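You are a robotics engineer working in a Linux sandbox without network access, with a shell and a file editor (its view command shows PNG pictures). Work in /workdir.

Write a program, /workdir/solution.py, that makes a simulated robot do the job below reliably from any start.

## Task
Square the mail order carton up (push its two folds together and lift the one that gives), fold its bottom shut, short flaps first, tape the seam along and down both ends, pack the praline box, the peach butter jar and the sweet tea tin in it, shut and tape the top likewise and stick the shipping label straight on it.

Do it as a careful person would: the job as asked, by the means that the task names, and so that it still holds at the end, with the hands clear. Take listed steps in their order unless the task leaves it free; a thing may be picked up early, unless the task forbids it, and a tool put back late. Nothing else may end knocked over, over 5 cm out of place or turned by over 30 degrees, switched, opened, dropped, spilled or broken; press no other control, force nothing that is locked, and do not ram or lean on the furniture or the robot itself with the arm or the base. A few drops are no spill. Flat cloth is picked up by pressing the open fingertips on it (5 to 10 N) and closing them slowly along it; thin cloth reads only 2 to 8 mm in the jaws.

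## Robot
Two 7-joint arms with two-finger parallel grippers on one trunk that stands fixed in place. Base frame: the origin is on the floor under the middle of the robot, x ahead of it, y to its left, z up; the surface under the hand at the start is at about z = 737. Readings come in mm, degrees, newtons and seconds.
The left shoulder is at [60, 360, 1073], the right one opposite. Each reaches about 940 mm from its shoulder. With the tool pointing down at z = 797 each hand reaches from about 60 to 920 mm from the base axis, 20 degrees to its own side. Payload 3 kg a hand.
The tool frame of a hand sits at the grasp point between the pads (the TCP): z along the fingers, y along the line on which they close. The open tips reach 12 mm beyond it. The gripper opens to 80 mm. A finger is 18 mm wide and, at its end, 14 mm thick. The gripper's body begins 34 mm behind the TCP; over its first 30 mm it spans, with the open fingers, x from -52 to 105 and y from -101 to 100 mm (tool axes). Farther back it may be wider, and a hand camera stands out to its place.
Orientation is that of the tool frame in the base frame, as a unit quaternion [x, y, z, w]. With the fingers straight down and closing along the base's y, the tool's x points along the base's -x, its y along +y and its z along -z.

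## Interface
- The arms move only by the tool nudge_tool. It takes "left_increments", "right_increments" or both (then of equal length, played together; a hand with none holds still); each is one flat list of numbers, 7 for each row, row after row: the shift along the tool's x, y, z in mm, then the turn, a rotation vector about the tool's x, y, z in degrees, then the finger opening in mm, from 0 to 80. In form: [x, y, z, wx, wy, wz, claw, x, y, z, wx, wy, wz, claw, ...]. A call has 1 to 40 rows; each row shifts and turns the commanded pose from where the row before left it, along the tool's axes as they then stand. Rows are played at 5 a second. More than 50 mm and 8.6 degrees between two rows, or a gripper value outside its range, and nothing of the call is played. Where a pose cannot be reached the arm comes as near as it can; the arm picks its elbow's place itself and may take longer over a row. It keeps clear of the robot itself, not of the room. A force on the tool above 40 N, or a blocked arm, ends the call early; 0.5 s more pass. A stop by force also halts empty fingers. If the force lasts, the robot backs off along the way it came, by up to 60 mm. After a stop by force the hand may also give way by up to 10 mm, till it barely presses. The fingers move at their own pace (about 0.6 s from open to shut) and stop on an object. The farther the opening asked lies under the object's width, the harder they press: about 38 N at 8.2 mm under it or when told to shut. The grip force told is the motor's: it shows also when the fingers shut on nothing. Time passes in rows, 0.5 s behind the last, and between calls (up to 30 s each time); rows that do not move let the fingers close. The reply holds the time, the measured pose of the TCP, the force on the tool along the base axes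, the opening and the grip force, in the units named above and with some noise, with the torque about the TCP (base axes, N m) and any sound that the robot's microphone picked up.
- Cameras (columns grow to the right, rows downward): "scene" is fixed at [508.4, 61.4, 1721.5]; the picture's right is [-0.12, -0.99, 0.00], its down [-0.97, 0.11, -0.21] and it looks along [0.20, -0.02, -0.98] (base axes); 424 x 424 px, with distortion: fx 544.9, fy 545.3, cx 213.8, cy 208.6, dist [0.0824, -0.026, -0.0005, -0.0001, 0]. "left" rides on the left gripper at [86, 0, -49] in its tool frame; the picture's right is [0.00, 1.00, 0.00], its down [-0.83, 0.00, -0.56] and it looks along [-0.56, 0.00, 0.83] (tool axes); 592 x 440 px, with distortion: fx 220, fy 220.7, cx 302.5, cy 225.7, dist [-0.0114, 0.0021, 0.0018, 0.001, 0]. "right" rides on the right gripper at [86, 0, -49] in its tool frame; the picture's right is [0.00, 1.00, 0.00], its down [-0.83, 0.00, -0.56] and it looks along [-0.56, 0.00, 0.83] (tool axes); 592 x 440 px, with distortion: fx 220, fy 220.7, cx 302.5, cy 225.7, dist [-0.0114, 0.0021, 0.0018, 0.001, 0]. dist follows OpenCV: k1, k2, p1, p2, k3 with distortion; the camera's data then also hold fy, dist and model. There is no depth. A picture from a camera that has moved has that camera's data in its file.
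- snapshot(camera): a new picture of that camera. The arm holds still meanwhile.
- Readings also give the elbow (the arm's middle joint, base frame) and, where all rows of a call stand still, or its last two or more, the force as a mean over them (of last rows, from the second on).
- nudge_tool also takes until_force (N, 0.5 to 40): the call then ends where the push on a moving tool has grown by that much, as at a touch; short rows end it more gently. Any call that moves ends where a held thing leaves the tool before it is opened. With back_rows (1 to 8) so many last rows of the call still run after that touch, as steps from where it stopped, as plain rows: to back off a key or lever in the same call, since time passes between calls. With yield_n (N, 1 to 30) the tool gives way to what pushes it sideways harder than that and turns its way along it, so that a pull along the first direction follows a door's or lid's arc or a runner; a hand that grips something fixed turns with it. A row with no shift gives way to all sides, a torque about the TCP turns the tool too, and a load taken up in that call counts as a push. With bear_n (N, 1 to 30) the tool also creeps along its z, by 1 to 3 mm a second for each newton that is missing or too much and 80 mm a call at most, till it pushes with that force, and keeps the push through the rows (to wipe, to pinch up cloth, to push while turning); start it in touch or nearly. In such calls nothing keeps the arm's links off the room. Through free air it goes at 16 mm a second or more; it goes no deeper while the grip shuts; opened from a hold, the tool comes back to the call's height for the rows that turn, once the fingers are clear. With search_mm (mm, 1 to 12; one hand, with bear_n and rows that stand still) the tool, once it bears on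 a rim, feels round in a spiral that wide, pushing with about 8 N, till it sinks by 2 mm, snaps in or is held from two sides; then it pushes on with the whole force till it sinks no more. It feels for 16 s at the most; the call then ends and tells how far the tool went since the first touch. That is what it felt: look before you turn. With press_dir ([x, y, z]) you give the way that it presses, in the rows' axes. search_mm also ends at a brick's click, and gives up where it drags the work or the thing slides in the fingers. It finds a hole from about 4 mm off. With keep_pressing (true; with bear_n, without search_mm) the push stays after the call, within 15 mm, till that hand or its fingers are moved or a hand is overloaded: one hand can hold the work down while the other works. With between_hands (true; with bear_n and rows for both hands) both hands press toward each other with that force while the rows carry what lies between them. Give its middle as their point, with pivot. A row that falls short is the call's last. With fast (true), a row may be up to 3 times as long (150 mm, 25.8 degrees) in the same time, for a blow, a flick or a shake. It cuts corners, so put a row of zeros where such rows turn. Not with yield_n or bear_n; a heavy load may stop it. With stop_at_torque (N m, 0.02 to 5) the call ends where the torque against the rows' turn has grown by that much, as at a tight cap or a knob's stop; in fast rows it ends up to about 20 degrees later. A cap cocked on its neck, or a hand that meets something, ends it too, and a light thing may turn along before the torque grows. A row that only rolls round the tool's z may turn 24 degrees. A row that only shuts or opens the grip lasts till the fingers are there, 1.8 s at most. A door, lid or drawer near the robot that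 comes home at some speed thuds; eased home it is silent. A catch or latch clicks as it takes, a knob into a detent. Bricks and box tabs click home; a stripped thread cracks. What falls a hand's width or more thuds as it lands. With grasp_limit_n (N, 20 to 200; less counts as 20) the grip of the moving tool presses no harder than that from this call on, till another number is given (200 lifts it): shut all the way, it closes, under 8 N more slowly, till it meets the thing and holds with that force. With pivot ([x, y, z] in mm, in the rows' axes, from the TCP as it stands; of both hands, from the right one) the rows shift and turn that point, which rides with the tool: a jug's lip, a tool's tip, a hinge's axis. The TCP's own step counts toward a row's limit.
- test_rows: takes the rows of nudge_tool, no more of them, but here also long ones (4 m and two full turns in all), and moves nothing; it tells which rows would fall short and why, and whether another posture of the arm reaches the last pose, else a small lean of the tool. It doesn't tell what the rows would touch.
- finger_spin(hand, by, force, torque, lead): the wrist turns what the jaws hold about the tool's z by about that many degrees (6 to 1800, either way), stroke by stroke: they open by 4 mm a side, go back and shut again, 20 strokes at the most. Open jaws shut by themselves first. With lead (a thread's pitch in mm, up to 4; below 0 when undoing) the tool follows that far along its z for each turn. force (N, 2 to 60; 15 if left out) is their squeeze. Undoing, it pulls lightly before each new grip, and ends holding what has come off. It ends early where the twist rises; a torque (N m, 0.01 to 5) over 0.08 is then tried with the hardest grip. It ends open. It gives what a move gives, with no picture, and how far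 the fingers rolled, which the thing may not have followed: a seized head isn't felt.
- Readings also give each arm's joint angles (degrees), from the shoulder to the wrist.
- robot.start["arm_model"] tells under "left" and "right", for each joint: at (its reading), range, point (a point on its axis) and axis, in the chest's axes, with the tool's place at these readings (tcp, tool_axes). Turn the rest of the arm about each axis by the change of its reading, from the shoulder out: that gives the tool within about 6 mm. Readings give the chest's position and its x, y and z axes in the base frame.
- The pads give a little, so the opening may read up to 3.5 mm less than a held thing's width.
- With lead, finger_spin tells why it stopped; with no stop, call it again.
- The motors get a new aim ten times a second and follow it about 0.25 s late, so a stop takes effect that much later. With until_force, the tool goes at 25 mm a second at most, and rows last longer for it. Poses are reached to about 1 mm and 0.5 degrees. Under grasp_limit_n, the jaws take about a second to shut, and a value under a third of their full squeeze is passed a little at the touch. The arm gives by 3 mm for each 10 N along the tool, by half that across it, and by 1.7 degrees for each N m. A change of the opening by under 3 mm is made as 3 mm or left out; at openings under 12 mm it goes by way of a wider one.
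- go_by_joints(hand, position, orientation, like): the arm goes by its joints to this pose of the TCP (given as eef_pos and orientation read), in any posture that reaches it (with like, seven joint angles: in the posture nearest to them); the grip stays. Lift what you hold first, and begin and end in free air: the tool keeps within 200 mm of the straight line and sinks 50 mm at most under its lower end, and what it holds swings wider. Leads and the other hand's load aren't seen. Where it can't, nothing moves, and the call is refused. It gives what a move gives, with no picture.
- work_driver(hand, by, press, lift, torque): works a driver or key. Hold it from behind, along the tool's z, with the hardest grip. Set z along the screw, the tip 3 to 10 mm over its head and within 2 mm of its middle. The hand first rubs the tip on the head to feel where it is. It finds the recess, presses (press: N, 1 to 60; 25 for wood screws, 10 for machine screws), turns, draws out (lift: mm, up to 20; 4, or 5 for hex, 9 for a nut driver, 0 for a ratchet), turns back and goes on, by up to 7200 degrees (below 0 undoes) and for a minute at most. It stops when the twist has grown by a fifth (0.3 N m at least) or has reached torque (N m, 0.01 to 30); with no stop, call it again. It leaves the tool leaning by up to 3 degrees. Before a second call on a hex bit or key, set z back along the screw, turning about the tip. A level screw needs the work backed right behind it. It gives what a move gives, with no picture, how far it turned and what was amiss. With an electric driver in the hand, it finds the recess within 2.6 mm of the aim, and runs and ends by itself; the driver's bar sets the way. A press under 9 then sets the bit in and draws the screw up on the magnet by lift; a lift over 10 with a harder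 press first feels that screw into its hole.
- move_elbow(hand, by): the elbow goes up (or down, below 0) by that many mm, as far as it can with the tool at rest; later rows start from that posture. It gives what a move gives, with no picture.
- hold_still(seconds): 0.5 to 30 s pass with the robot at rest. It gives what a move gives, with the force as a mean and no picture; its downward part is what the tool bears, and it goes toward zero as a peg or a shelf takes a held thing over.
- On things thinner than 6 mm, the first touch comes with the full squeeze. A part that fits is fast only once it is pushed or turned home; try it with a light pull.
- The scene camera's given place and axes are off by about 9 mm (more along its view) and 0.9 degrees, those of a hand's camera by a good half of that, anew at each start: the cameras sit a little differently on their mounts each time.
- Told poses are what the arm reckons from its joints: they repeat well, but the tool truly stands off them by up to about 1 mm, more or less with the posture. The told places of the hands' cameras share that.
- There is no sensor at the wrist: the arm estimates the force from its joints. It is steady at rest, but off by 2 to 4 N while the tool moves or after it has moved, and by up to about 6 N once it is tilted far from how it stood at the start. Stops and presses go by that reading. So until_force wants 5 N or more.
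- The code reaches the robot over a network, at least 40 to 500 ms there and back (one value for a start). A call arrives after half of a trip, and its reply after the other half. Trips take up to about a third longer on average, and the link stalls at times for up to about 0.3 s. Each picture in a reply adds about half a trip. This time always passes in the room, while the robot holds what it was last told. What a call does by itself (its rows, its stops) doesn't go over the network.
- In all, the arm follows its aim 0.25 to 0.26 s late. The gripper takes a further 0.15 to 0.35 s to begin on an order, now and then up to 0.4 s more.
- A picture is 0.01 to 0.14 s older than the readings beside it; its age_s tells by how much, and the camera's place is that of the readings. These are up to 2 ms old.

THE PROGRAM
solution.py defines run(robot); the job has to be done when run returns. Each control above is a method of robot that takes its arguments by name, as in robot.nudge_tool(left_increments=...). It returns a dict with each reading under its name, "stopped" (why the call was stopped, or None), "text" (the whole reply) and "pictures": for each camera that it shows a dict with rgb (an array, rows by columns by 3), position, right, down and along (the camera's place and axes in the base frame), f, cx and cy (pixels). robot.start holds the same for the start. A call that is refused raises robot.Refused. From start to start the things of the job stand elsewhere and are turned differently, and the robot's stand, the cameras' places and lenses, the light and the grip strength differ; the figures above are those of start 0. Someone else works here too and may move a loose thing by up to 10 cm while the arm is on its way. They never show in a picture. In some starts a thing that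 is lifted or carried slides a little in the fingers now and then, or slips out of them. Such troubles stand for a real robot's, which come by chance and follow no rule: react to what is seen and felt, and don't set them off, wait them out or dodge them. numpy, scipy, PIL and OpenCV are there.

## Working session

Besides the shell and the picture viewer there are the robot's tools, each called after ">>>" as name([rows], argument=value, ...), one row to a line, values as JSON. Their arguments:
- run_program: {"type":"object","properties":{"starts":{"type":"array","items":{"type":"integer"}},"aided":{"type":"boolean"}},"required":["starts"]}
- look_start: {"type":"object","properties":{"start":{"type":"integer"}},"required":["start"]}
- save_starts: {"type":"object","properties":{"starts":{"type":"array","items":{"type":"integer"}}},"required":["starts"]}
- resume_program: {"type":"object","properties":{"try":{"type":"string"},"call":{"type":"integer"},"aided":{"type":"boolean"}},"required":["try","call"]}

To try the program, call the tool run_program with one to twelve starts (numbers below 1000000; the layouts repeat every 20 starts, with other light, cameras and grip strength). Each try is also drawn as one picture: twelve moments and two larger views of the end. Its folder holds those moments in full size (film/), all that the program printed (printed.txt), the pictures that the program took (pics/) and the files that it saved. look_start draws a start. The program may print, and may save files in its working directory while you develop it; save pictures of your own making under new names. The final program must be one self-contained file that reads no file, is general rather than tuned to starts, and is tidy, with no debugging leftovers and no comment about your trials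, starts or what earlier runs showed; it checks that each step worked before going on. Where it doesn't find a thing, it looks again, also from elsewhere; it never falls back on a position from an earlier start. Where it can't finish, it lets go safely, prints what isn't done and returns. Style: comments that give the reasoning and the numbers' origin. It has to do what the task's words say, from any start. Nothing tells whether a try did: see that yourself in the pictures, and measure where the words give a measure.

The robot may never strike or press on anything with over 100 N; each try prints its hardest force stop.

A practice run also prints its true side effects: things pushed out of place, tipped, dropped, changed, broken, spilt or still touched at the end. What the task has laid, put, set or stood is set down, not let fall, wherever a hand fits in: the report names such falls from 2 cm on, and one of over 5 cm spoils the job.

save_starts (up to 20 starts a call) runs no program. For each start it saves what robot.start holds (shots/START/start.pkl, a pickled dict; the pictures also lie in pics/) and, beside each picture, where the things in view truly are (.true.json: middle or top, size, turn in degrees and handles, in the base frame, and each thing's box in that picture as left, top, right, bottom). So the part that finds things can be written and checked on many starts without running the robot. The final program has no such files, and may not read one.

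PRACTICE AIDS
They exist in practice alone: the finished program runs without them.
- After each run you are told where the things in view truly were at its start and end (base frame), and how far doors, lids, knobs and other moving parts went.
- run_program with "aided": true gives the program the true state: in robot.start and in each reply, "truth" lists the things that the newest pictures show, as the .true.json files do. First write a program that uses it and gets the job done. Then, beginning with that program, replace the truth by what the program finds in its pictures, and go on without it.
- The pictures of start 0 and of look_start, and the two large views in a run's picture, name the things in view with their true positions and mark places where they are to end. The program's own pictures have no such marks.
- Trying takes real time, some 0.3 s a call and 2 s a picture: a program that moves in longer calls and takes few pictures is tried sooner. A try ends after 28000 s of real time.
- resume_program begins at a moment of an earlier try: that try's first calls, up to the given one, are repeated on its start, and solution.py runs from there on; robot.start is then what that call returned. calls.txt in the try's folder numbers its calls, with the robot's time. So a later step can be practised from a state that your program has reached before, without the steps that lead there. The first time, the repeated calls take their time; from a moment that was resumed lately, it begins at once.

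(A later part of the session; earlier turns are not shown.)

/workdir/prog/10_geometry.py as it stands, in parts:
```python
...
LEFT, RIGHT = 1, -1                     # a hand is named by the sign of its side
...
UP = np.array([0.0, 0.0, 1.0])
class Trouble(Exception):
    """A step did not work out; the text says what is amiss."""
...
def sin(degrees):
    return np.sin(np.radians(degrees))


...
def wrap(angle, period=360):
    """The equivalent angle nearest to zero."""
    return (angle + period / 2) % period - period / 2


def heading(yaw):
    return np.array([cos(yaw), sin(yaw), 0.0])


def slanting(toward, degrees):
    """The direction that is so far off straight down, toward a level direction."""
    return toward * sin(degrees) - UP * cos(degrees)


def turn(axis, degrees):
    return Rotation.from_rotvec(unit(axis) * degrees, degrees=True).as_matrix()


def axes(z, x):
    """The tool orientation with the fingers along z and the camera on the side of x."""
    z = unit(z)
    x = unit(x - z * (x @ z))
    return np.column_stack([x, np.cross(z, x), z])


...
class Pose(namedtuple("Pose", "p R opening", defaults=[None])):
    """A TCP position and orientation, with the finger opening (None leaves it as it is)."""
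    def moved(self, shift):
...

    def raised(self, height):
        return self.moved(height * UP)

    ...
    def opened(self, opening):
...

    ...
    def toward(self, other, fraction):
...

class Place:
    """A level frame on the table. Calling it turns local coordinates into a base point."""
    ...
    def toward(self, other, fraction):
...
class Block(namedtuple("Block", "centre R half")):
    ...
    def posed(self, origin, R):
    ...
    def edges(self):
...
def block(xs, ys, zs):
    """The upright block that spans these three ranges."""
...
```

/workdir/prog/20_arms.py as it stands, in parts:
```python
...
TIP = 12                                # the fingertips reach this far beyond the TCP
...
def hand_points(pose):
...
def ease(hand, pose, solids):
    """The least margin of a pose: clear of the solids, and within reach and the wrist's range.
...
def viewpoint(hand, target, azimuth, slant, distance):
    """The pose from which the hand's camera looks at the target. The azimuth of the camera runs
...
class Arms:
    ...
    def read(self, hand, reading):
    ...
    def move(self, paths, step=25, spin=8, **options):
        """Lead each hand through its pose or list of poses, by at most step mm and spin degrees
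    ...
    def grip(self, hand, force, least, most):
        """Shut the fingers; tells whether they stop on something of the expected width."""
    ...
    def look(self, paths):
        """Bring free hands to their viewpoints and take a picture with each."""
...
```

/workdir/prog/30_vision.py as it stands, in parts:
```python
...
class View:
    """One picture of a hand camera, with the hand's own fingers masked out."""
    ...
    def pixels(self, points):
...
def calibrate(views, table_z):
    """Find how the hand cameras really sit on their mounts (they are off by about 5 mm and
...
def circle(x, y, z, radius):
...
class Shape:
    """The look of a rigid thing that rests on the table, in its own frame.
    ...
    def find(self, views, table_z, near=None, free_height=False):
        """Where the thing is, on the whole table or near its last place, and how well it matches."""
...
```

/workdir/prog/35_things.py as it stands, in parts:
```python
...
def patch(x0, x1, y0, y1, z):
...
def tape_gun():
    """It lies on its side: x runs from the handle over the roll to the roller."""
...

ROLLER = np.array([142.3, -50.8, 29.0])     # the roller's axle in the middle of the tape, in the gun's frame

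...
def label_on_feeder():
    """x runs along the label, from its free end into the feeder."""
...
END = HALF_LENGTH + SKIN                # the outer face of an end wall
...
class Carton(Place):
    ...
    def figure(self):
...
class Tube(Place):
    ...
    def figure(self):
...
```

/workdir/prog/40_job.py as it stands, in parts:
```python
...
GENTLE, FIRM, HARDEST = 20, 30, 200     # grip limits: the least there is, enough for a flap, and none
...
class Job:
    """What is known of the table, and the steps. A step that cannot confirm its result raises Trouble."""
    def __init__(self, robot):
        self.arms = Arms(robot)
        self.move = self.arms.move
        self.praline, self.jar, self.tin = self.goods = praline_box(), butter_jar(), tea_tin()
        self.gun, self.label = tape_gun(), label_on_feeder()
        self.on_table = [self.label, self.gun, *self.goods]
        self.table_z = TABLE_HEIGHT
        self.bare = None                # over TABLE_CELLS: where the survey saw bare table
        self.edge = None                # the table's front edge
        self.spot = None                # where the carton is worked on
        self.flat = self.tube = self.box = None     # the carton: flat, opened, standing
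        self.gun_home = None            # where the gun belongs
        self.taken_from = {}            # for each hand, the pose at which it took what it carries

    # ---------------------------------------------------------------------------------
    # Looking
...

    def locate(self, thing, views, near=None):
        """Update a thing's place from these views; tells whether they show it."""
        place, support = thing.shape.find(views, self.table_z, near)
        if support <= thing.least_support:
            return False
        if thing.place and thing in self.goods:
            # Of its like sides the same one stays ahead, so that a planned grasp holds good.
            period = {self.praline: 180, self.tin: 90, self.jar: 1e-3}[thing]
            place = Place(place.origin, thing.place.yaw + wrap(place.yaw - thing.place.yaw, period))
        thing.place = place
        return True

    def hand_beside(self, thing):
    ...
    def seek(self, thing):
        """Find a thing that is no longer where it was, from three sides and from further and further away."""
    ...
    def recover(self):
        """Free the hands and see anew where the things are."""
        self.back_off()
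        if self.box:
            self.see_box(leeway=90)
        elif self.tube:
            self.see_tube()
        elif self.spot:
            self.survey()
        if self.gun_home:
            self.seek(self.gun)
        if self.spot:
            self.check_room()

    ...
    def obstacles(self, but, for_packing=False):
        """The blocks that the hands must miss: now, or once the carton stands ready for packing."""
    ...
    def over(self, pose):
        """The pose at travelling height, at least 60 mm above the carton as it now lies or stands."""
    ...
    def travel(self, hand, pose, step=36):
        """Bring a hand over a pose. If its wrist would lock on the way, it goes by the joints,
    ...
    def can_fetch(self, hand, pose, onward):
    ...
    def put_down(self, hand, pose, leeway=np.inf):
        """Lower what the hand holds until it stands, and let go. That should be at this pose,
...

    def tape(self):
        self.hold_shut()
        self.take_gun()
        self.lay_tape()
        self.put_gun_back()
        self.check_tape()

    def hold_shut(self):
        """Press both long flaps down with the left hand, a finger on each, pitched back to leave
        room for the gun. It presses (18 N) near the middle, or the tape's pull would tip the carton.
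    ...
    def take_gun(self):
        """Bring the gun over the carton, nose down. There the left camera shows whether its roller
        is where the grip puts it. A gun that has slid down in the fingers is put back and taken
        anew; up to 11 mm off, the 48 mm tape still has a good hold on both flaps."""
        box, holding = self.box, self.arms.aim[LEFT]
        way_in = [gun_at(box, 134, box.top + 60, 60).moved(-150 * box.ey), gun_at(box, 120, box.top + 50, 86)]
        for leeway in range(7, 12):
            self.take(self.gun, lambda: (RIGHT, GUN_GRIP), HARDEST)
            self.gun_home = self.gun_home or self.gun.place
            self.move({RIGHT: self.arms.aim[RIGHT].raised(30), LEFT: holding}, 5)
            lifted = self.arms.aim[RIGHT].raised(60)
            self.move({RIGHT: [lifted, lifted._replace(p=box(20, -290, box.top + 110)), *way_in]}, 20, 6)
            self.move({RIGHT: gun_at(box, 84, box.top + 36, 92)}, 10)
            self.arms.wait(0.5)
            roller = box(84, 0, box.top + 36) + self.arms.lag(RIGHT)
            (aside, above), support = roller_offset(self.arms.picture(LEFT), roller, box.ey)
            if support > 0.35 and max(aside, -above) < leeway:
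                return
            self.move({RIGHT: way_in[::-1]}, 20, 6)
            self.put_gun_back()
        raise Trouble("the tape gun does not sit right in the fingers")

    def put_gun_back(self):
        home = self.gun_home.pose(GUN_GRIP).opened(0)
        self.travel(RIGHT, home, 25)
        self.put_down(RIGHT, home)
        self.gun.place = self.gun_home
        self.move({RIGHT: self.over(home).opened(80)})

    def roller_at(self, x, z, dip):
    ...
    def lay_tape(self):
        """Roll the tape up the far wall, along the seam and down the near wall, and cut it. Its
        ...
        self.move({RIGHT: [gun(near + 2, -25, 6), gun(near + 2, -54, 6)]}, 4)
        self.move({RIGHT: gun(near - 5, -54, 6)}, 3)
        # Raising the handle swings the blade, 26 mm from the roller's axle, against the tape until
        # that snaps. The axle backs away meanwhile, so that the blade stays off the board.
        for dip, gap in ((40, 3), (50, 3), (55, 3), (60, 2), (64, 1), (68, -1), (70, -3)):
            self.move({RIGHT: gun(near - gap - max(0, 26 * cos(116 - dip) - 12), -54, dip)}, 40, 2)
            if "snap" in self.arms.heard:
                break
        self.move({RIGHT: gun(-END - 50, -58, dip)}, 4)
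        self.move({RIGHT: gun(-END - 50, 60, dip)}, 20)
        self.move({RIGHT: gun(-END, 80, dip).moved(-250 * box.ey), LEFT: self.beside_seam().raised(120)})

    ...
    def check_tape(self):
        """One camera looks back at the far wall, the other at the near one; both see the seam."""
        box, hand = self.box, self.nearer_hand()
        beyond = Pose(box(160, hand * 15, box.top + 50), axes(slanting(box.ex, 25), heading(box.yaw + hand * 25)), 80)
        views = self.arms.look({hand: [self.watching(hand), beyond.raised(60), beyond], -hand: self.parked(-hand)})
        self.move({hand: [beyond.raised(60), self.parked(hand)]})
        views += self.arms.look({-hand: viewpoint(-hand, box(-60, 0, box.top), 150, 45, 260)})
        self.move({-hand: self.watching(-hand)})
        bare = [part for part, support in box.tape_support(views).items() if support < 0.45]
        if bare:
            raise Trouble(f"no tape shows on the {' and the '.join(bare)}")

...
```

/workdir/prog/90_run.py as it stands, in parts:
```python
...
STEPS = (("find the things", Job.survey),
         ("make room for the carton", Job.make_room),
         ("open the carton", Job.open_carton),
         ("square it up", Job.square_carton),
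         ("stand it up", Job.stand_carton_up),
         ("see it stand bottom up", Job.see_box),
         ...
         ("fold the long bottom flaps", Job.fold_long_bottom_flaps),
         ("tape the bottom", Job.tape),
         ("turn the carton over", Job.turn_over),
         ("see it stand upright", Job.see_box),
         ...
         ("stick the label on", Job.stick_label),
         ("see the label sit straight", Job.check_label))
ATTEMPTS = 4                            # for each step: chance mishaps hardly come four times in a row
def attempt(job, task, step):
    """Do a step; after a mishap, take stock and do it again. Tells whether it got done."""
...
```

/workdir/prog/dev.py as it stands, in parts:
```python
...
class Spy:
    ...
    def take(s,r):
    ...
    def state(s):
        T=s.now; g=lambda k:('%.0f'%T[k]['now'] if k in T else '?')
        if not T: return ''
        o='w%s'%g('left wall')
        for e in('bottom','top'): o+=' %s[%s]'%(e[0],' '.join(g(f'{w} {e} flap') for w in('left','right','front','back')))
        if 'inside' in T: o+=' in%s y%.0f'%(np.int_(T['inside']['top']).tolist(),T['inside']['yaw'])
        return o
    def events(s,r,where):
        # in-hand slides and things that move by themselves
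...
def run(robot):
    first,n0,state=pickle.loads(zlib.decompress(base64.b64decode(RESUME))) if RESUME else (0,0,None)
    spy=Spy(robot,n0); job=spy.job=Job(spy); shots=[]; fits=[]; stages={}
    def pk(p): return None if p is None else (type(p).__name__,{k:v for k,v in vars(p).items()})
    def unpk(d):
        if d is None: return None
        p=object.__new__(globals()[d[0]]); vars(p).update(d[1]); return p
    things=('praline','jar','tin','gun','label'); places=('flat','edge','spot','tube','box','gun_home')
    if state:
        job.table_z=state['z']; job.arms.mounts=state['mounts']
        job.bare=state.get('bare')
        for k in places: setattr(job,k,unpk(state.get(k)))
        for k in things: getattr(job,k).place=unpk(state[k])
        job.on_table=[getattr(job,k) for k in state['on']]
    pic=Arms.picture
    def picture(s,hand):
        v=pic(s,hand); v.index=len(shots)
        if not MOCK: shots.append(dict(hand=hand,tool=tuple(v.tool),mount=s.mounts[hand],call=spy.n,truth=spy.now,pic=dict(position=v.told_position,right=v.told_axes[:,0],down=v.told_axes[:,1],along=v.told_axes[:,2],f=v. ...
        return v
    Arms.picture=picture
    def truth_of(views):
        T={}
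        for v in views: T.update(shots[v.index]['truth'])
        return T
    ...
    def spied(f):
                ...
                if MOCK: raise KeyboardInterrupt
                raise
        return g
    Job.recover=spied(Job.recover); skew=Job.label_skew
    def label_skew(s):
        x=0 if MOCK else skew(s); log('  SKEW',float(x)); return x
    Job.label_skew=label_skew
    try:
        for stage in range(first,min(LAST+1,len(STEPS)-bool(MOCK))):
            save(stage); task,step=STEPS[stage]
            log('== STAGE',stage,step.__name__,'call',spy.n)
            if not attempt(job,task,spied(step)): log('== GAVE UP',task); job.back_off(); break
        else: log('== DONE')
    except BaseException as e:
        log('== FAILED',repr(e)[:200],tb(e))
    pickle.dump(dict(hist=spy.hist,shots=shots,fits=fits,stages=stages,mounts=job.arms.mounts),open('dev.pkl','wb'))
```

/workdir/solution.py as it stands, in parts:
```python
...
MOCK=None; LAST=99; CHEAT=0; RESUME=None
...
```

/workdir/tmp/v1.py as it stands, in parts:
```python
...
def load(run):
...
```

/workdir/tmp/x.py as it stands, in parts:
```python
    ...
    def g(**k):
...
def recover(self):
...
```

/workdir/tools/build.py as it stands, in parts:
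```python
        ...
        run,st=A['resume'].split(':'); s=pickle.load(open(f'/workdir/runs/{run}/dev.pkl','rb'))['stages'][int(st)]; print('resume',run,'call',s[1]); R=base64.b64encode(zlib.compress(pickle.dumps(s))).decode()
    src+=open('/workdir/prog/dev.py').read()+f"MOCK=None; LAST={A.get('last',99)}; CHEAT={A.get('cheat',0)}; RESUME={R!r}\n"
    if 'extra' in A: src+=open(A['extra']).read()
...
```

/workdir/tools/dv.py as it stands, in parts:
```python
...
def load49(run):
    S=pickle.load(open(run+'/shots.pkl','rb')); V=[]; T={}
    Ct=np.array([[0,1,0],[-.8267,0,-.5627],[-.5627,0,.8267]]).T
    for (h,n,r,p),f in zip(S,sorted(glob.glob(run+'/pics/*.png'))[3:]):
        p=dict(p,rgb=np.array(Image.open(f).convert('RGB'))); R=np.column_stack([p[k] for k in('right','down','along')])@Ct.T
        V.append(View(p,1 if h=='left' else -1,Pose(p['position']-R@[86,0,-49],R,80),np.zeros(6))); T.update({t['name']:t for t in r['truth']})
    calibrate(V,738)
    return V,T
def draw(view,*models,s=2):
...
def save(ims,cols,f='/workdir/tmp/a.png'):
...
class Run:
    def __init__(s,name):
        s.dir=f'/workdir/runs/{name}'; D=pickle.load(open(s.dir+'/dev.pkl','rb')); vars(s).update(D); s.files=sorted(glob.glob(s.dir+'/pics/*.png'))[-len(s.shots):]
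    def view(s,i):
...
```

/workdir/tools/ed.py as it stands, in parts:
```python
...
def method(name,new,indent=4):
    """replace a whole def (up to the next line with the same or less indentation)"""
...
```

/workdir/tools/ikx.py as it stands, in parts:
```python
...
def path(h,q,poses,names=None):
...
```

```bash
cd /workdir && export OMP_NUM_THREADS=1 && cat >> tools/dv.py <<'E'
class Final:
    """pictures of a run of the final build"""
    def __init__(s,name):
        s.dir=f'/workdir/runs/{name}'; s.files={int(os.path.basename(f).split('_')[0]):f for f in glob.glob(s.dir+'/pics/*.png')}; s.files.pop(0,None)
        c=s.dir+'/cal.pkl'
        if os.path.exists(c): s.mounts,s.z=pickle.load(open(c,'rb')); return
        s.mounts={1:np.zeros(6),-1:np.zeros(6)}; V=[s.view(i) for i in sorted(s.files)[:10]]; s.mounts=calibrate(V,737)
        s.z=np.mean([t.shape.find(V,740,free_height=True)[0].origin[2] for t in (label_on_feeder(),tape_gun())]); pickle.dump((s.mounts,s.z),open(c,'wb'))
    def view(s,i):
        f=s.files[i]; p=dict(json.load(open(f[:-3]+'json')),rgb=np.array(Image.open(f).convert('RGB'))); h=1 if 'left' in f else -1
        R=np.column_stack([p[k] for k in('right','down','along')])@np.array([[0,1,0],[-.8267,0,-.5627],[-.5627,0,.8267]])
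        return View(p,h,Pose(p['position']-R@[86,0,-49],R,80),s.mounts[h])
E
cat > tmp/t.py <<'E'
exec(open('tools/dv.py').read())
ims=[]
for n,I in (('071_start211',(291,295,298)),('071_start212',(499,502,505))):
    r=Final(n); print(r.z)
    for i in I: ims.append(draw(r.view(i),s=1))
save(ims,3)
E
python tmp/t.py
```

```text
744.506797398587
731.699147770202
```

View /workdir/tmp/a.png

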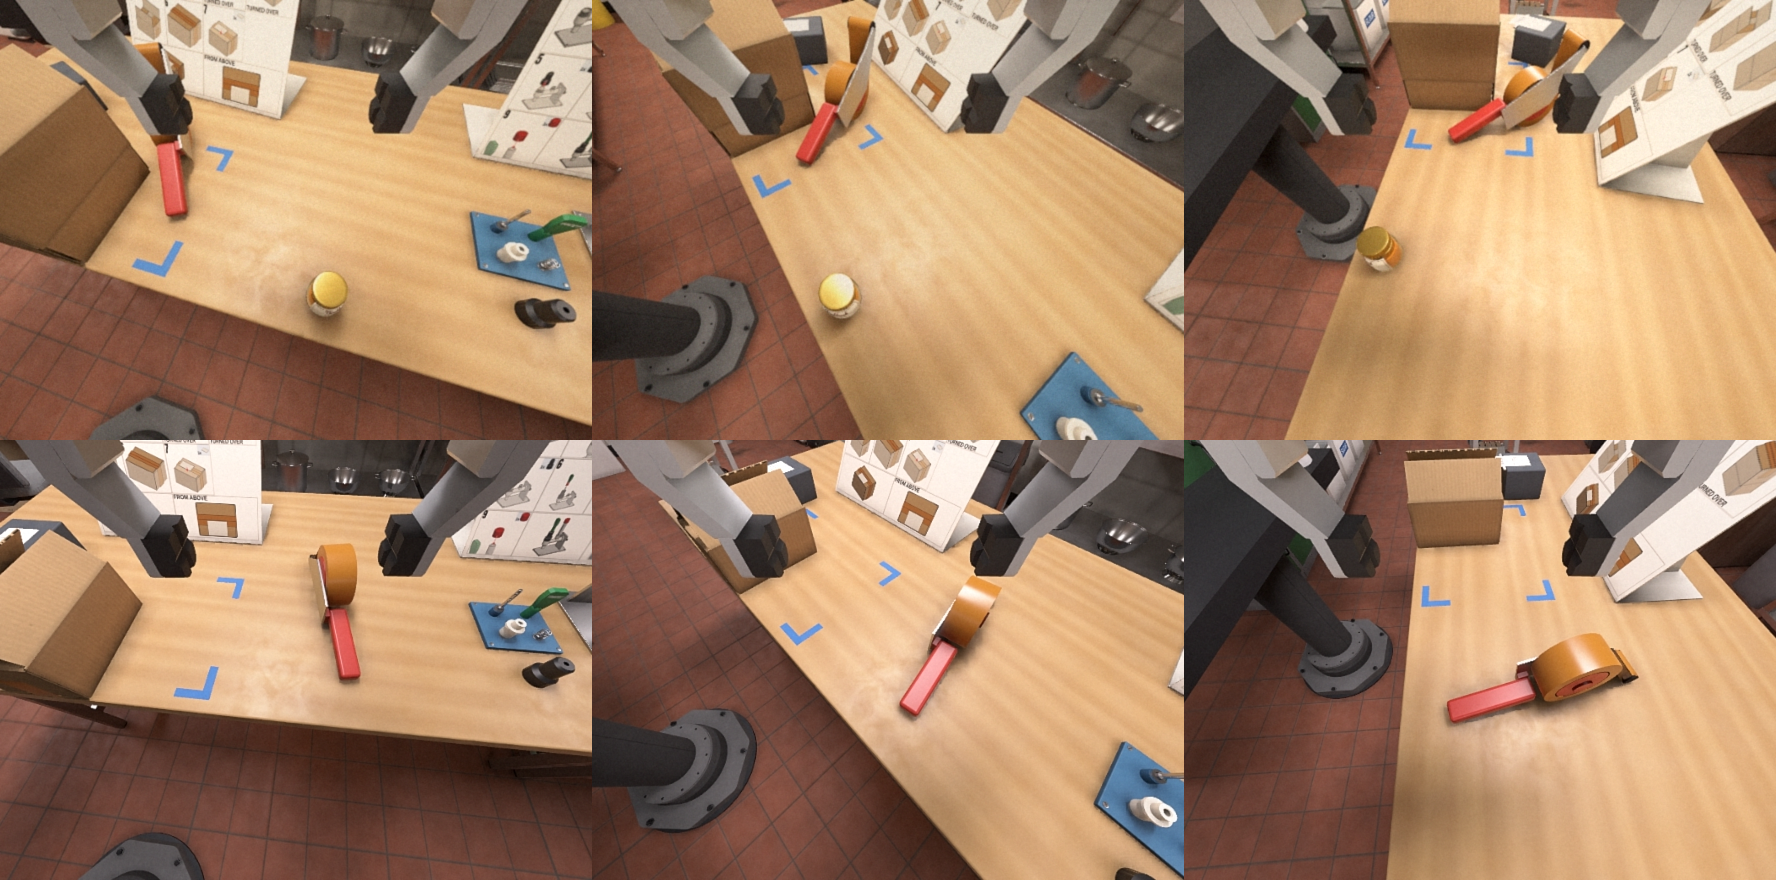

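```bash
cd /workdir && export OMP_NUM_THREADS=1 && cat > tmp/g.py <<'E'
def fallen_gun(roll, pitch, yaws):
    R = turn(heading(90), -pitch) @ turn(heading(0), roll)
    handle = block((-150, -24), (-27, -7), (11, 45))
    plate = [(-38, -33, 0), (-38, 22, 0), (66, 21, 0), (145, -50, 0), (139, -59, 0), (100, -46, 0), (-38, -33, 0)]
    rims = [circle(x, y, z, radius) for z in (5, 54)
            for x, y, radius in ((37.3, 9.1, 53.8), (37.3, 9.1, 37.5), (142.3, -50.8, 11.8))]
    whole = figure(handle.edges() + [plate] + rims, [handle, block((-1, 75), (-29, 47), (5, 54)), block((-38, 90), (-35, 21), (0, 3))])
    origin = -(whole.points @ R[2]).min() * UP
    top = sorted(handle.posed(origin, R).edges(), key=lambda e: -((e.mean(0) - handle.posed(origin, R).centre) @ turn(heading(90), -pitch)[:, 2]))[:4]
    top = np.array(top)
    mid = top.mean((0, 1))
    shape = Shape(top, yaws, [(red, mid + patch(-55, 55, -8, 8, 0))], whole.posed(origin, R))
    return shape
E
cat > tmp/t.py <<'E'
exec(open('tools/dv.py').read()); exec(open('tmp/g.py').read())
ims=[]
C=[]
for n,I in (('071_start211',(291,295,298)),('071_start212',(499,502,505))):
    r=Final(n); C.append((n,[r.view(i) for i in I],r.z))
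for s in (200,201,206,205):
    r=Run(f'072_start{s}'); n=len(r.shots); C.append((s,[r.view(i) for i in range(n-4,n-1)],r.stages[8][2]['z']))
for n,V,z in C:
    res=[]; t=time.time()
    for roll,pitch in ((0,0),(90,7),(180,4),(-90,21.5)):
        for y in (-90,90):
            sh=fallen_gun(roll,pitch,np.arange(y,y+180,3)); p,s=sh.find(V,z); res.append((s,roll,p,sh))
    print(n,[(r[1],round(r[0],2)) for r in res],'%.1fs'%(time.time()-t))
    s,roll,p,sh=max(res,key=lambda r:r[0]); print('   ',roll,p.origin,p.yaw)
    for v in (V[0],V[2] if n in('071_start211','071_start212') else V[1]):
        im=draw(v,sh.whole.posed(p.origin,p.R),s=2); c=np.array([1184,880])-2*v.pixels(p(0,0,40)); x,y=np.int32(np.clip(c-200,0,[784,480])); ims.append(im[y:y+400,x:x+400])
save(ims,4)
E
python tmp/t.py
```

```text
071_start211 [(0, np.float64(0.18)), (0, np.float64(0.12)), (90, np.float64(0.3)), (90, np.float64(0.12)), (180, np.float64(0.2)), (180, np.float64(0.15)), (-90, np.float64(0.52)), (-90, np.float64(0.11))] 10.7s
    -90 [ 806.1 -164.2  744.5] 21.865367130904207
071_start212 [(0, np.float64(0.16)), (0, np.float64(0.11)), (90, np.float64(0.53)), (90, np.float64(0.15)), (180, np.float64(0.15)), (180, np.float64(0.12)), (-90, np.float64(0.32)), (-90, np.float64(0.14))] 10.4s
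    90 [ 802.6 -457.8  731.7] 15.144979782581256
200 [(0, np.float64(0.1)), (0, np.float64(0.1)), (90, np.float64(0.1)), (90, np.float64(0.12)), (180, np.float64(0.08)), (180, np.float64(0.18)), (-90, np.float64(0.06)), (-90, np.float64(0.05))] 10.5s
    180 [467.3 336.2 747.1] 88.68306803542814
201 [(0, np.float64(0.41)), (0, np.float64(0.24)), (90, np.float64(0.15)), (90, np.float64(0.22)), (180, np.float64(0.2)), (180, np.float64(0.23)), (-90, np.float64(0.13)), (-90, np.float64(0.24))] 10.4s
    0 [ 751.7 -381.4  747.7] 17.84197427025152
206 [(0, np.float64(0.14)), (0, np.float64(0.07)), (90, np.float64(0.07)), (90, np.float64(0.03)), (180, np.float64(0.07)), (180, np.float64(0.46)), (-90, np.float64(0.04)), (-90, np.float64(0.06))] 10.2s
    180 [ 888.7 -403.7  744. ] 152.51492047852028
205 [(0, np.float64(0.12)), (0, np.float64(0.17)), (90, np.float64(0.17)), (90, np.float64(0.14)), (180, np.float64(0.32)), (180, np.float64(0.15)), (-90, np.float64(0.14)), (-90, np.float64(0.11))] 10.0s
    180 [768.4 -77.9 748.6] -85.80434557998204
```

View /workdir/tmp/a.png

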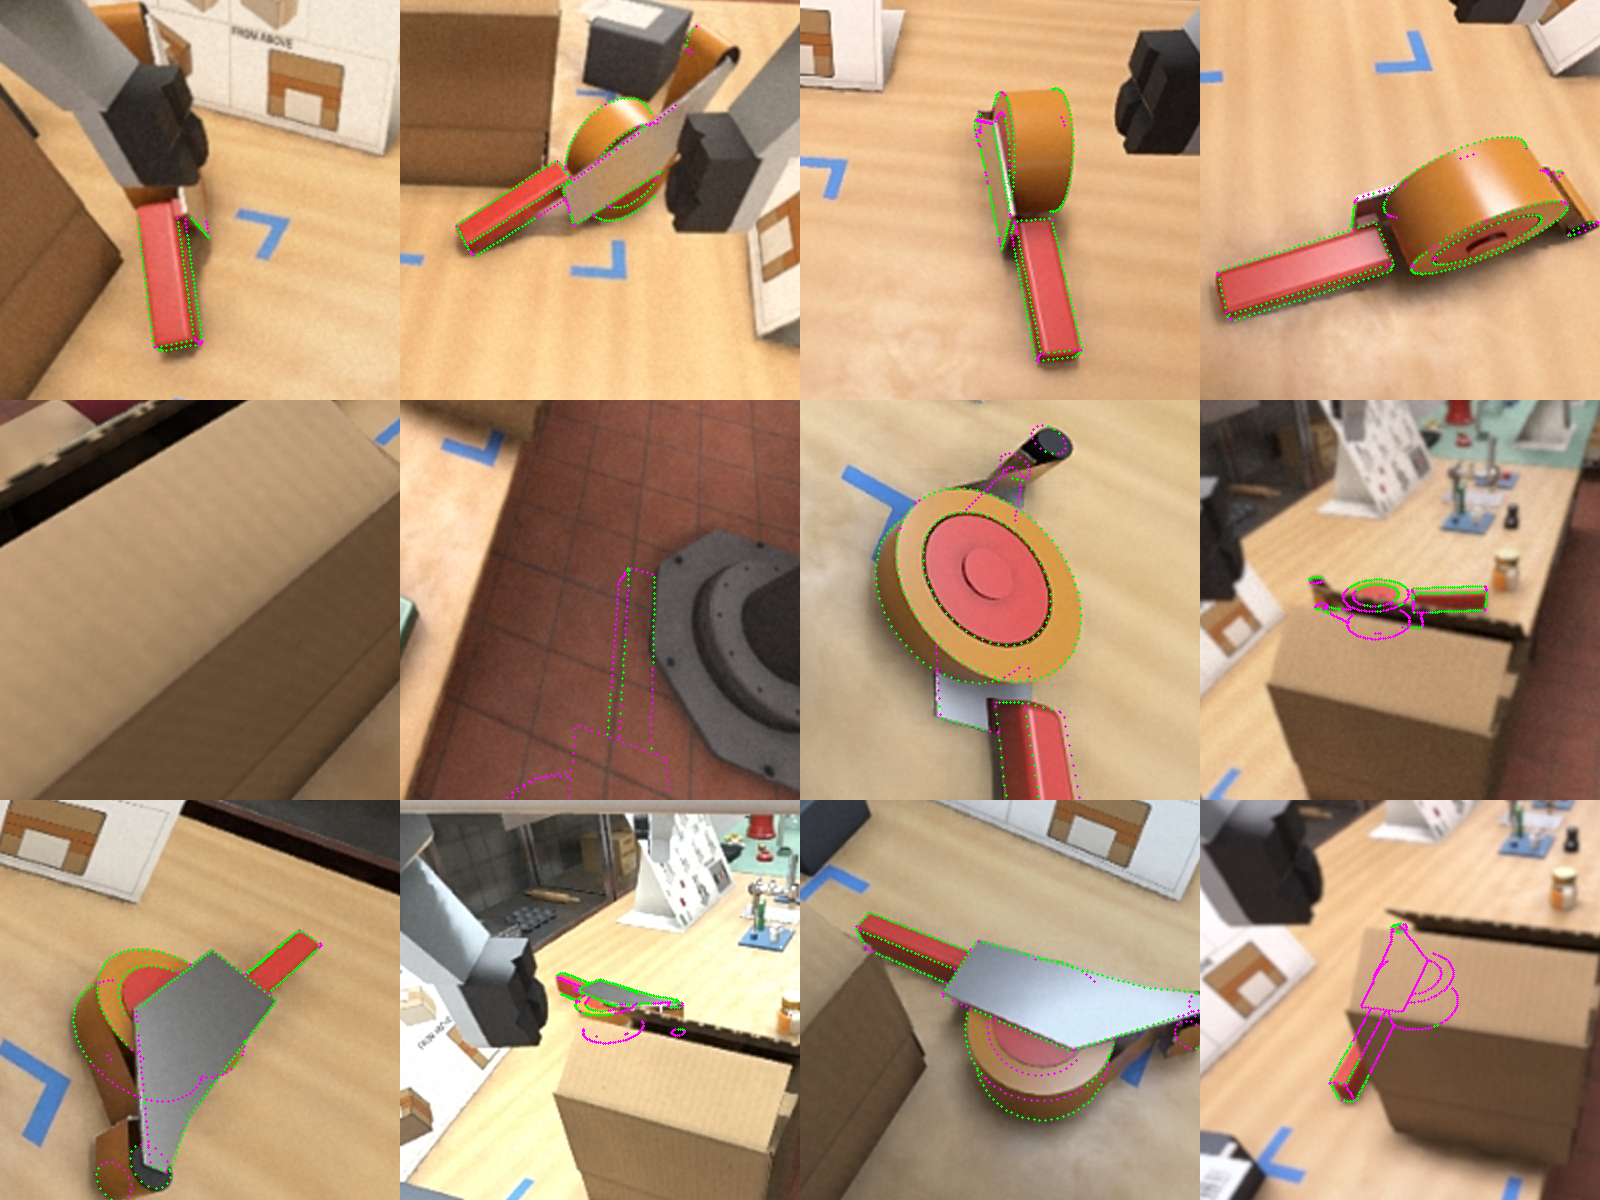

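```bash
cd /workdir && export OMP_NUM_THREADS=1 && for s in 200 201 205 206 208 209 210 211; do echo $s; grep -E "VIEW|GUN|DROP" runs/072_start$s/log.txt | sed "s/{'name.*//" | cut -c1-170 | tr '\n' ';'; echo; done
```

```text
200
== DROP 11;  VIEW 42 ;  VIEW 44 ;  VIEW 46 ;  VIEW 48 None;== GUN {'centre': [729.0, -427.0, 774.0], 'yaw': 96.0, 'tilt': 176} spot [663.4, -22.9, 747.1] home [754.4, -391.7, 747.1];
201
== DROP 17;  VIEW 52 ;  VIEW 54 ;  VIEW 56 ;  VIEW 58 None;== GUN {'centre': [751.0, -380.0, 776.0], 'yaw': 16.0, 'tilt': 0} spot [654.5, -51.0, 747.9] home [746.5, -443.6, 747.7];
205
== DROP 29;  VIEW 42 ;  VIEW 44 ;  VIEW 46 ;  VIEW 48 None;== GUN {'centre': [767.0, -81.0, 776.0], 'yaw': -85.0, 'tilt': 176} spot [633.3, 14.2, 748.6] home [729.2, -346.4, 748.6];
206
== DROP 35;  VIEW 42 None;  VIEW 44 ;  VIEW 46 ;  VIEW 48 None;== GUN {'centre': [887.0, -403.0, 770.0], 'yaw': 153.0, 'tilt': 176} spot [624.6, -59.5, 744.0] home [772.6, -471.4, 744.0];
208
== DROP 47;  VIEW 39 None;  VIEW 41 None;  VIEW 43 ;  VIEW 45 ;== GUN {'centre': [931.0, -57.0, 808.0], 'yaw': 173.0, 'tilt': 90} spot [632.6, -34.5, 731.3] home [713.8, -439.4, 731.3];
209
== DROP 54;  VIEW 46 None;  VIEW 48 None;  VIEW 50 ;  VIEW 52 None;== GUN {'centre': [945.0, -52.0, 820.0], 'yaw': -159.0, 'tilt': 90} spot [613.8, -47.6, 742.1] home [778.2, -469.4, 742.1];
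210
== DROP 60;  VIEW 43 None;  VIEW 45 None;  VIEW 47 None;  VIEW 49 None;== GUN {'centre': [987.0, 43.0, 777.0], 'yaw': -160.0, 'tilt': 0} spot [635.4, -63.9, 747.7] home [699.9, -489.2, 747.7];
211
  VIEW 84 ;  VIEW 86 ;  VIEW 88 None;  VIEW 90 None;== GUN {'centre': [737.0, -430.0, 773.0], 'yaw': 24.0, 'tilt': 0} spot [658.3, -16.4, 744.4] home [764.5, -376.1, 744.4];
```

```bash
cd /workdir && export OMP_NUM_THREADS=1 && cat > tmp/t.py <<'E'
exec(open('tools/dv.py').read()); exec(open('tmp/g.py').read())
from multiprocessing import Pool
def f(a):
    s,i0=a; r=Run(f'072_start{s}'); V=[r.view(i) for i in (i0,i0+2,i0+4)]; z=r.stages[8][2]['z']; res=[]
    for roll,pitch in ((0,0),(90,7),(180,4),(-90,21.5)):
        for y in (-90,90):
            sh=fallen_gun(roll,pitch,np.arange(y,y+180,3)); p,q=sh.find(V,z); res.append((q,roll,p,sh))
    q,roll,p,sh=max(res,key=lambda r:r[0])
    print(s,' '.join('%d:%.2f'%(r[1],r[0]) for r in res),'|',roll,p.origin,round(p.yaw))
    return [cv2.resize(draw(v,sh.whole.posed(p.origin,p.R),s=1),None,fx=.7,fy=.7,interpolation=cv2.INTER_AREA) for v in V]
R=Pool(8).map(f,[(200,42),(201,52),(205,42),(206,42),(208,39),(209,46),(210,43),(211,84)])
save([R[0][0],R[0][1],R[2][0],R[2][1],R[2][2],R[3][0],R[4][1],R[4][2],R[5][1],R[5][2],R[6][1],R[6][2]],4)
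E
python tmp/t.py
```

```text
211 0:0.56 0:0.24 90:0.05 90:0.14 180:0.11 180:0.20 -90:0.09 -90:0.09 | 0 [ 736.2 -431.4  744.4] 24
210 0:0.08 0:0.06 90:0.13 90:0.22 180:0.12 180:0.16 -90:0.16 -90:0.14 | 90 [ 487.4 -589.7  747.7] 263
```

View /workdir/tmp/a.png

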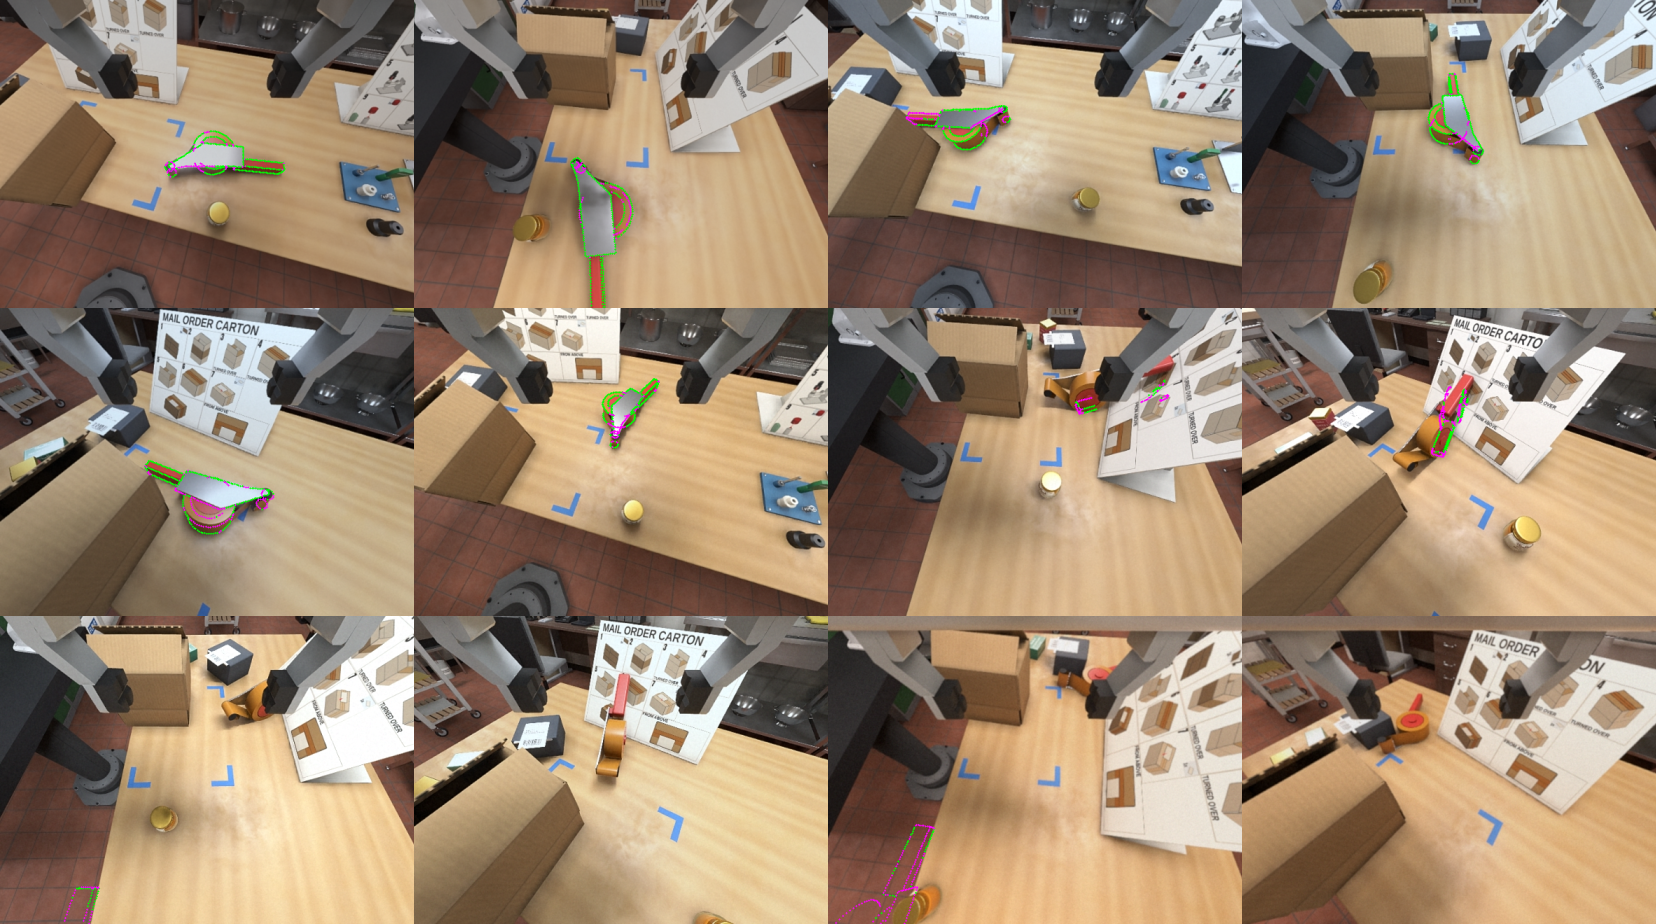

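```bash
cd /workdir && export OMP_NUM_THREADS=1 && cp -r prog tmp/prog_070 && cat > tmp/e.py <<'E'
import sys; sys.path.insert(0,'tools'); from ed import *
sub('''ROLLER = np.array([142.3''','''class FallenGun(Thing):
    """The tape gun as it may lie after a fall: rolled about its handle, and pitched until the
    handle's end is on the table. It is sought by its red handle, which looks the same from both
    ends, so each half of the turns is tried apart; the whole figure then tells which is right."""

    def __init__(self, roll, pitch, first_yaw):
        handle, plate = block((-150, -24), (-27, -7), (11, 45)), block((-38, 90), (-35, 21), (0, 3))
        rims = [circle(x, y, z, radius) for z in (5, 54)
                for x, y, radius in ((37.3, 9.1, 53.8), (37.3, 9.1, 37.5), (142.3, -50.8, 11.8))]
        rims.append([(-38, -33, 0), (-38, 22, 0), (66, 21, 0), (145, -50, 0), (100, -46, 0), (-38, -33, 0)])
        whole = figure(handle.edges() + rims, [handle, plate, block((-1, 75), (-29, 47), (5, 54))])
        self.roll, self.R = roll, turn(heading(90), -pitch) @ turn(heading(0), roll)
        self.lift = -(whole.points @ self.R[2]).min() * UP
        upper = np.array(sorted(handle.edges(), key=lambda edge: -edge[:, 1:].sum(0) @ self.R[2, 1:])[:4])
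        upper = self.lift + upper @ self.R.T
        shape = Shape(upper, first_yaw + np.arange(0, 180, 3), [(red, upper.mean((0, 1)) + patch(-55, 55, -8, 8, 0))],
                      whole.posed(self.lift, self.R))
        super().__init__("tape gun", shape, [body.posed(self.lift, self.R) for body in (tape_gun().bodies[0], plate)],
                         width=34 if roll % 180 else 22, least_support=0.3)

    def grasp(self, x, pitch, camera):
        """A grasp across the handle at this x, with the fingertips clear of the table."""
        middle = np.maximum(self.lift + self.R @ [x, -17, 28], [-np.inf, -np.inf, TIP + 6])
        return Pose(middle, axes(slanting(heading(0), pitch), heading(camera)), self.width + 22)


# On its plate, on its roller, on the open side of the roll, and on its back.
FALLEN_GUNS = [FallenGun(*stance, yaw) for stance in ((0, 0), (90, 7), (180, 4), (-90, 21.5)) for yaw in (-90, 90)]
ROLLER = np.array([142.3''')
method('locate','''    def locate(self, thing, views, near=None):
        """Update a thing's place from these views. Gives the support, or 0 if they don't show it."""
        place, support = thing.shape.find(views, self.table_z, near)
        if support <= thing.least_support:
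            return 0
        if thing.place and thing in self.goods:
            # Of its like sides the same one stays ahead, so that a planned grasp holds good.
            period = {self.praline: 180, self.tin: 90, self.jar: 1e-3}[thing]
            place = Place(place.origin, thing.place.yaw + wrap(place.yaw - thing.place.yaw, period))
        thing.place = place
        return support
''')
method('seek','''    def seek(self, thing, stances=None):
        """Find a thing that is no longer where it was, from three sides and from further and
        further away. Of the stances that it may have taken, gives the one that matches best."""
        hand = self.hand_beside(thing)
        target = np.minimum(thing.place.origin, [700, np.inf, np.inf])      # keeps the viewpoints within reach
        for distance in (400, 500):
            views = []
            for azimuth in (170, 130, 90):
                views += self.arms.look({hand: viewpoint(hand, target, azimuth, 30, distance)})
            supports = {stance: self.locate(stance, views) for stance in stances or [thing]}
            if any(supports.values()):
                return max(supports, key=supports.get)
        raise Trouble(f"the {thing.name} cannot be found")
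''')
sub('''        if self.gun_home:
            self.seek(self.gun)
''','')
sub('''        self.gun_home = None            # where the gun belongs
''','''        self.gun_home = None            # where the gun belongs
        self.gun_astray = False         # whether it has been taken and not put back
        self.tape_laid = False          # whether a strip is on that has yet to be checked
''')
method('tape','''    def tape(self):
        if not self.tape_laid:          # a mishap on the gun's way back calls for no second strip
            self.retrieve_gun()
            self.hold_shut()
            self.take_gun()
            self.lay_tape()
            self.put_gun_back()
        self.check_tape()
''')
sub('''            self.gun_home = self.gun_home or self.gun.place
''','''            self.gun_home, self.gun_astray = self.gun_home or self.gun.place, True
''')
sub('''        self.gun.place = self.gun_home
        self.move({RIGHT: self.over(home).opened(80)})
''','''        self.gun.place, self.gun_astray = self.gun_home, False
        self.move({RIGHT: self.over(home).opened(80)})

    def retrieve_gun(self):
        """If the gun has slipped out of the hand, bring it back to its place and onto its plate,
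        to within half of the 5 cm and 30 degrees that are allowed."""
        for _ in range(4):
            if not self.gun_astray:
                return
            self.gun.place = self.gun_home.toward(self.spot, 0.3)       # it fell somewhere on that way
            gun, home = self.seek(self.gun, FALLEN_GUNS), self.gun_home
            if gun.roll or gun.place.distance(home) > 25 or abs(wrap(gun.place.yaw - home.yaw)) > 15:
                self.bring_gun_home(gun)
            else:
                self.gun.place, self.gun_astray = gun.place, False
        raise Trouble("the tape gun cannot be laid back in its place")

    def bring_gun_home(self, gun):
        """Held at the front of its handle, the gun is carried as it lies. Held loosely at the
        handle's end, it swings nose down, and can be laid down the other way up; or, if it stood
        on edge, tilted so far that it settles on its plate."""
        home, solids, edgewise = self.gun_home, self.obstacles(self.gun), sin(gun.roll)

        def laid(grasp, pitch=0):
            if grasp.p[0] > -90:
                return home.pose(grasp).opened(0)
            camera = np.sign(grasp.R[0, 0]) * heading(gun.roll * (gun.roll == 180))
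            R = turn(heading(0), -40 * edgewise) @ axes(slanting(heading(0), pitch), camera)
            return home.pose(Pose([-120, -17 - 35 * edgewise, 28 + 24 * abs(edgewise)], R, 0))

        def choose():
            for x, pitch, camera in itertools.product((-120, -35, -55) if gun.roll else (-35, -120),
                                                      (15, 30, 0, -15, 45, -30), (180, 0)):
                grasp = gun.grasp(x, pitch, camera)
                pose = gun.place.pose(grasp)
                if (min(ease(RIGHT, pose, solids + gun.solids()), ease(RIGHT, laid(grasp), solids),
                        hand_points(pose)[:, 2].min() - self.table_z) > 2 and self.can_fetch(RIGHT, pose, [])):
                    return RIGHT, grasp
            raise Trouble("the tape gun has fallen where the hand cannot get at it")

        _, grasp = self.take(gun, choose, GENTLE)
        start, end = self.arms.aim[RIGHT], laid(grasp)
        if grasp.p[0] > -90:
            self.arms.grip(RIGHT, HARDEST, 0, 80)
            self.travel(RIGHT, end, 20)
        else:
            hanging = laid(grasp, 40).moved(130 * home.ex + 340 * UP)
            self.move({RIGHT: start.raised(170)}, 10)
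            self.arms.picture(LEFT)
            self.move({RIGHT: start.raised(340)}, 10)
            self.arms.picture(LEFT)
            self.move({RIGHT: start._replace(p=end.p + 340 * UP)}, 20)
            self.travel(RIGHT, end.raised(340), 20)
            self.move({RIGHT: hanging}, 20, 5)
            self.arms.picture(LEFT)
            for pose in [hanging.raised(-100), laid(grasp, 30).moved(-30 * home.ex + 170 * UP), end.raised(20)]:
                self.move({RIGHT: pose}, 10)
                self.arms.picture(LEFT)
        self.put_down(RIGHT, end)
        self.move({RIGHT: self.over(end).opened(80)})
''')
sub('''        self.move({RIGHT: gun(-END - 50, -58, dip)}, 4)
''','''        self.tape_laid = True
        self.move({RIGHT: gun(-END - 50, -58, dip)}, 4)
''')
sub('''        bare = [part for part, support''','''        self.tape_laid = False
        bare = [part for part, support''')
sub('''         ("tape the bottom", Job.tape),
''','''         ("tape the bottom", Job.tape),
''')
sub('''         ("see the label sit straight", Job.check_label))''','''         ("see the label sit straight", Job.check_label),
         ("leave the tape gun in its place", Job.retrieve_gun))''')
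E
python tmp/e.py && python - <<'E'
s=open('/workdir/prog/dev.py').read()
s=s.replace("        job.on_table=[getattr(job,k) for k in state['on']]\n","        job.on_table=[getattr(job,k) for k in state['on']]\n        if 'PRE' in globals(): pre=PRE\n")
s=s.replace("    if state:\n        job.table_z","    pre=None\n    if state:\n        job.table_z")
s=s.replace("            if not attempt(job,task,spied(step))","            if pre and stage==first: pre(job)\n            if not attempt(job,task,spied(step))")
s=s.replace("len(STEPS)-bool(MOCK)","len(STEPS)-2*bool(MOCK)")
s=s.replace("        return o\n","        if 'red tape gun' in T and s.job.gun_astray: o+=' G%s %.0f %s'%(np.int_(T['red tape gun']['centre']).tolist(),T['red tape gun']['yaw'],T['red tape gun']['tilt'])\n        return o\n")
open('/workdir/prog/dev.py','w').write(s)
E
cat > tmp/pre.py <<'E'
def PRE(job):
    job.gun_astray=True; job.recover(); job.retrieve_gun(); raise KeyboardInterrupt
E
python tools/build.py resume=072_start200:108 extra=tmp/pre.py
```

```text
resume 072_start200 call 204
```

>>> resume_program(try="072_start200", call=204, aided=true)

```text
start 200: the program ran to its end; ended at 437 s after 27 calls; force stops 0; side effects: none; picture: runs/073_start200/film.png
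truly, at the start (base frame, mm): praline box middle [664.0, 274.0, 767.0], turned -36.0 degrees; mail order carton inside top [691.0, 16.0, 821.0], turned -108.0 degrees; peach butter jar middle [596.0, -358.0, 780.0], turned -73.0 degrees; sweet tea tin middle [669.0, 162.0, 781.0], turned 84.0 degrees; shipping label middle [783.0, 249.0, 822.0], turned -105.0 degrees; mail order carton back bottom flap middle [609.0, -105.0, 758.0], turned to 0.0 degrees (shut 90.0, open 0.0); mail order carton right bottom flap middle [604.0, -135.0, 751.0], turned to -0.0 degrees (shut 90.0, open 0.0); mail order carton back wall middle [691.0, -131.0, 758.0], turned to 178.0 degrees (shut 90.0, open 0.0); mail order carton front bottom flap middle [651.0, 28.0, 749.0], turned to 0.0 degrees (shut 90.0, open 0.0); mail order carton left bottom flap middle [664.0, 56.0, 755.0], turned to 0.0 degrees (shut 90.0, open 0.0); mail order carton back top flap middle [774.0, -157.0, 758.0], turned to 0.0 degrees (shut 90.0, open 0.0); mail order carton left wall middle [743.0, 31.0, 755.0], turned to 2.0 degrees (shut 90.0, open 0.0); mail order carton front top flap middle [816.0, -24.0, 749.0], turned to 0.0 degrees (shut 90.0, open 0.0); mail order carton left top flap middle [821.0, 6.0, 755.0], turned to 0.0 degrees (shut 90.0, open 0.0); red tape gun middle [757.0, -391.0, 776.0], turned 30.0 degrees
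truly, at the end (base frame, mm): mail order carton middle [634.0, -79.0, 869.0], turned -8.0 degrees; praline box middle [663.0, 278.0, 767.0], turned -6.0 degrees; mail order carton inside top [644.0, -8.0, 913.0], turned -8.0 degrees; peach butter jar middle [584.0, -423.0, 780.0], turned -73.0 degrees; sweet tea tin middle [701.0, 350.0, 781.0], turned 84.0 degrees; shipping label middle [783.0, 249.0, 822.0], turned -105.0 degrees; red tape gun middle [729.0, -427.0, 774.0], turned 96.0 degrees; mail order carton back bottom flap middle [650.0, 35.0, 941.0], turned to 51.7 degrees (shut 90.0, open 0.0); mail order carton back wall middle [654.0, 63.0, 869.0], turned to 90.3 degrees (shut 90.0, open 0.0); mail order carton left bottom flap middle [579.0, 1.0, 917.0], turned to 87.0 degrees (shut 90.0, open 0.0); label feeder middle [813.0, 241.0, 785.0], turned -105.0 degrees; mail order carton right bottom flap middle [710.0, -17.0, 917.0], turned to 87.0 degrees (shut 90.0, open 0.0); mail order carton left wall middle [543.0, 6.0, 869.0], turned to 89.7 degrees (shut 90.0, open 0.0); mail order carton front bottom flap middle [638.0, -51.0, 941.0], turned to 51.8 degrees (shut 90.0, open 0.0); mail order carton back top flap middle [654.0, 62.0, 782.0], turned to 1.4 degrees (shut 90.0, open 0.0); mail order carton right wall middle [745.0, -22.0, 869.0], turned to 89.7 degrees (shut 90.0, open 0.0)
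truly, parts that move: mail order carton back bottom flap turns from 90 (shut) to 0 (open) degrees: 0 at the start, -3.4 to 90.3 on the way, 51.7 at the end; mail order carton right bottom flap turns from 90 (shut) to 0 (open) degrees: -0 at the start, -0 to 99 on the way, 87 at the end; mail order carton back wall turns from 90 (shut) to 0 (open) degrees: 178 at the start, 45 to 178 on the way, 90.3 at the end; mail order carton front bottom flap turns from 90 (shut) to 0 (open) degrees: 0 at the start, -1.8 to 90.3 on the way, 51.8 at the end; mail order carton left bottom flap turns from 90 (shut) to 0 (open) degrees: 0 at the start, 0 to 101.7 on the way, 87 at the end; mail order carton back top flap turns from 90 (shut) to 0 (open) degrees: 0 at the start, 0 to 8.3 on the way, 1.4 at the end; mail order carton left wall turns from 90 (shut) to 0 (open) degrees: 2 at the start, 2 to 135 on the way, 89.7 at the end; mail order carton front top flap turns from 90 (shut) to 0 (open) degrees: 0 at the start, -0.5 to 1.6 on the way, 0.7 at the end
```

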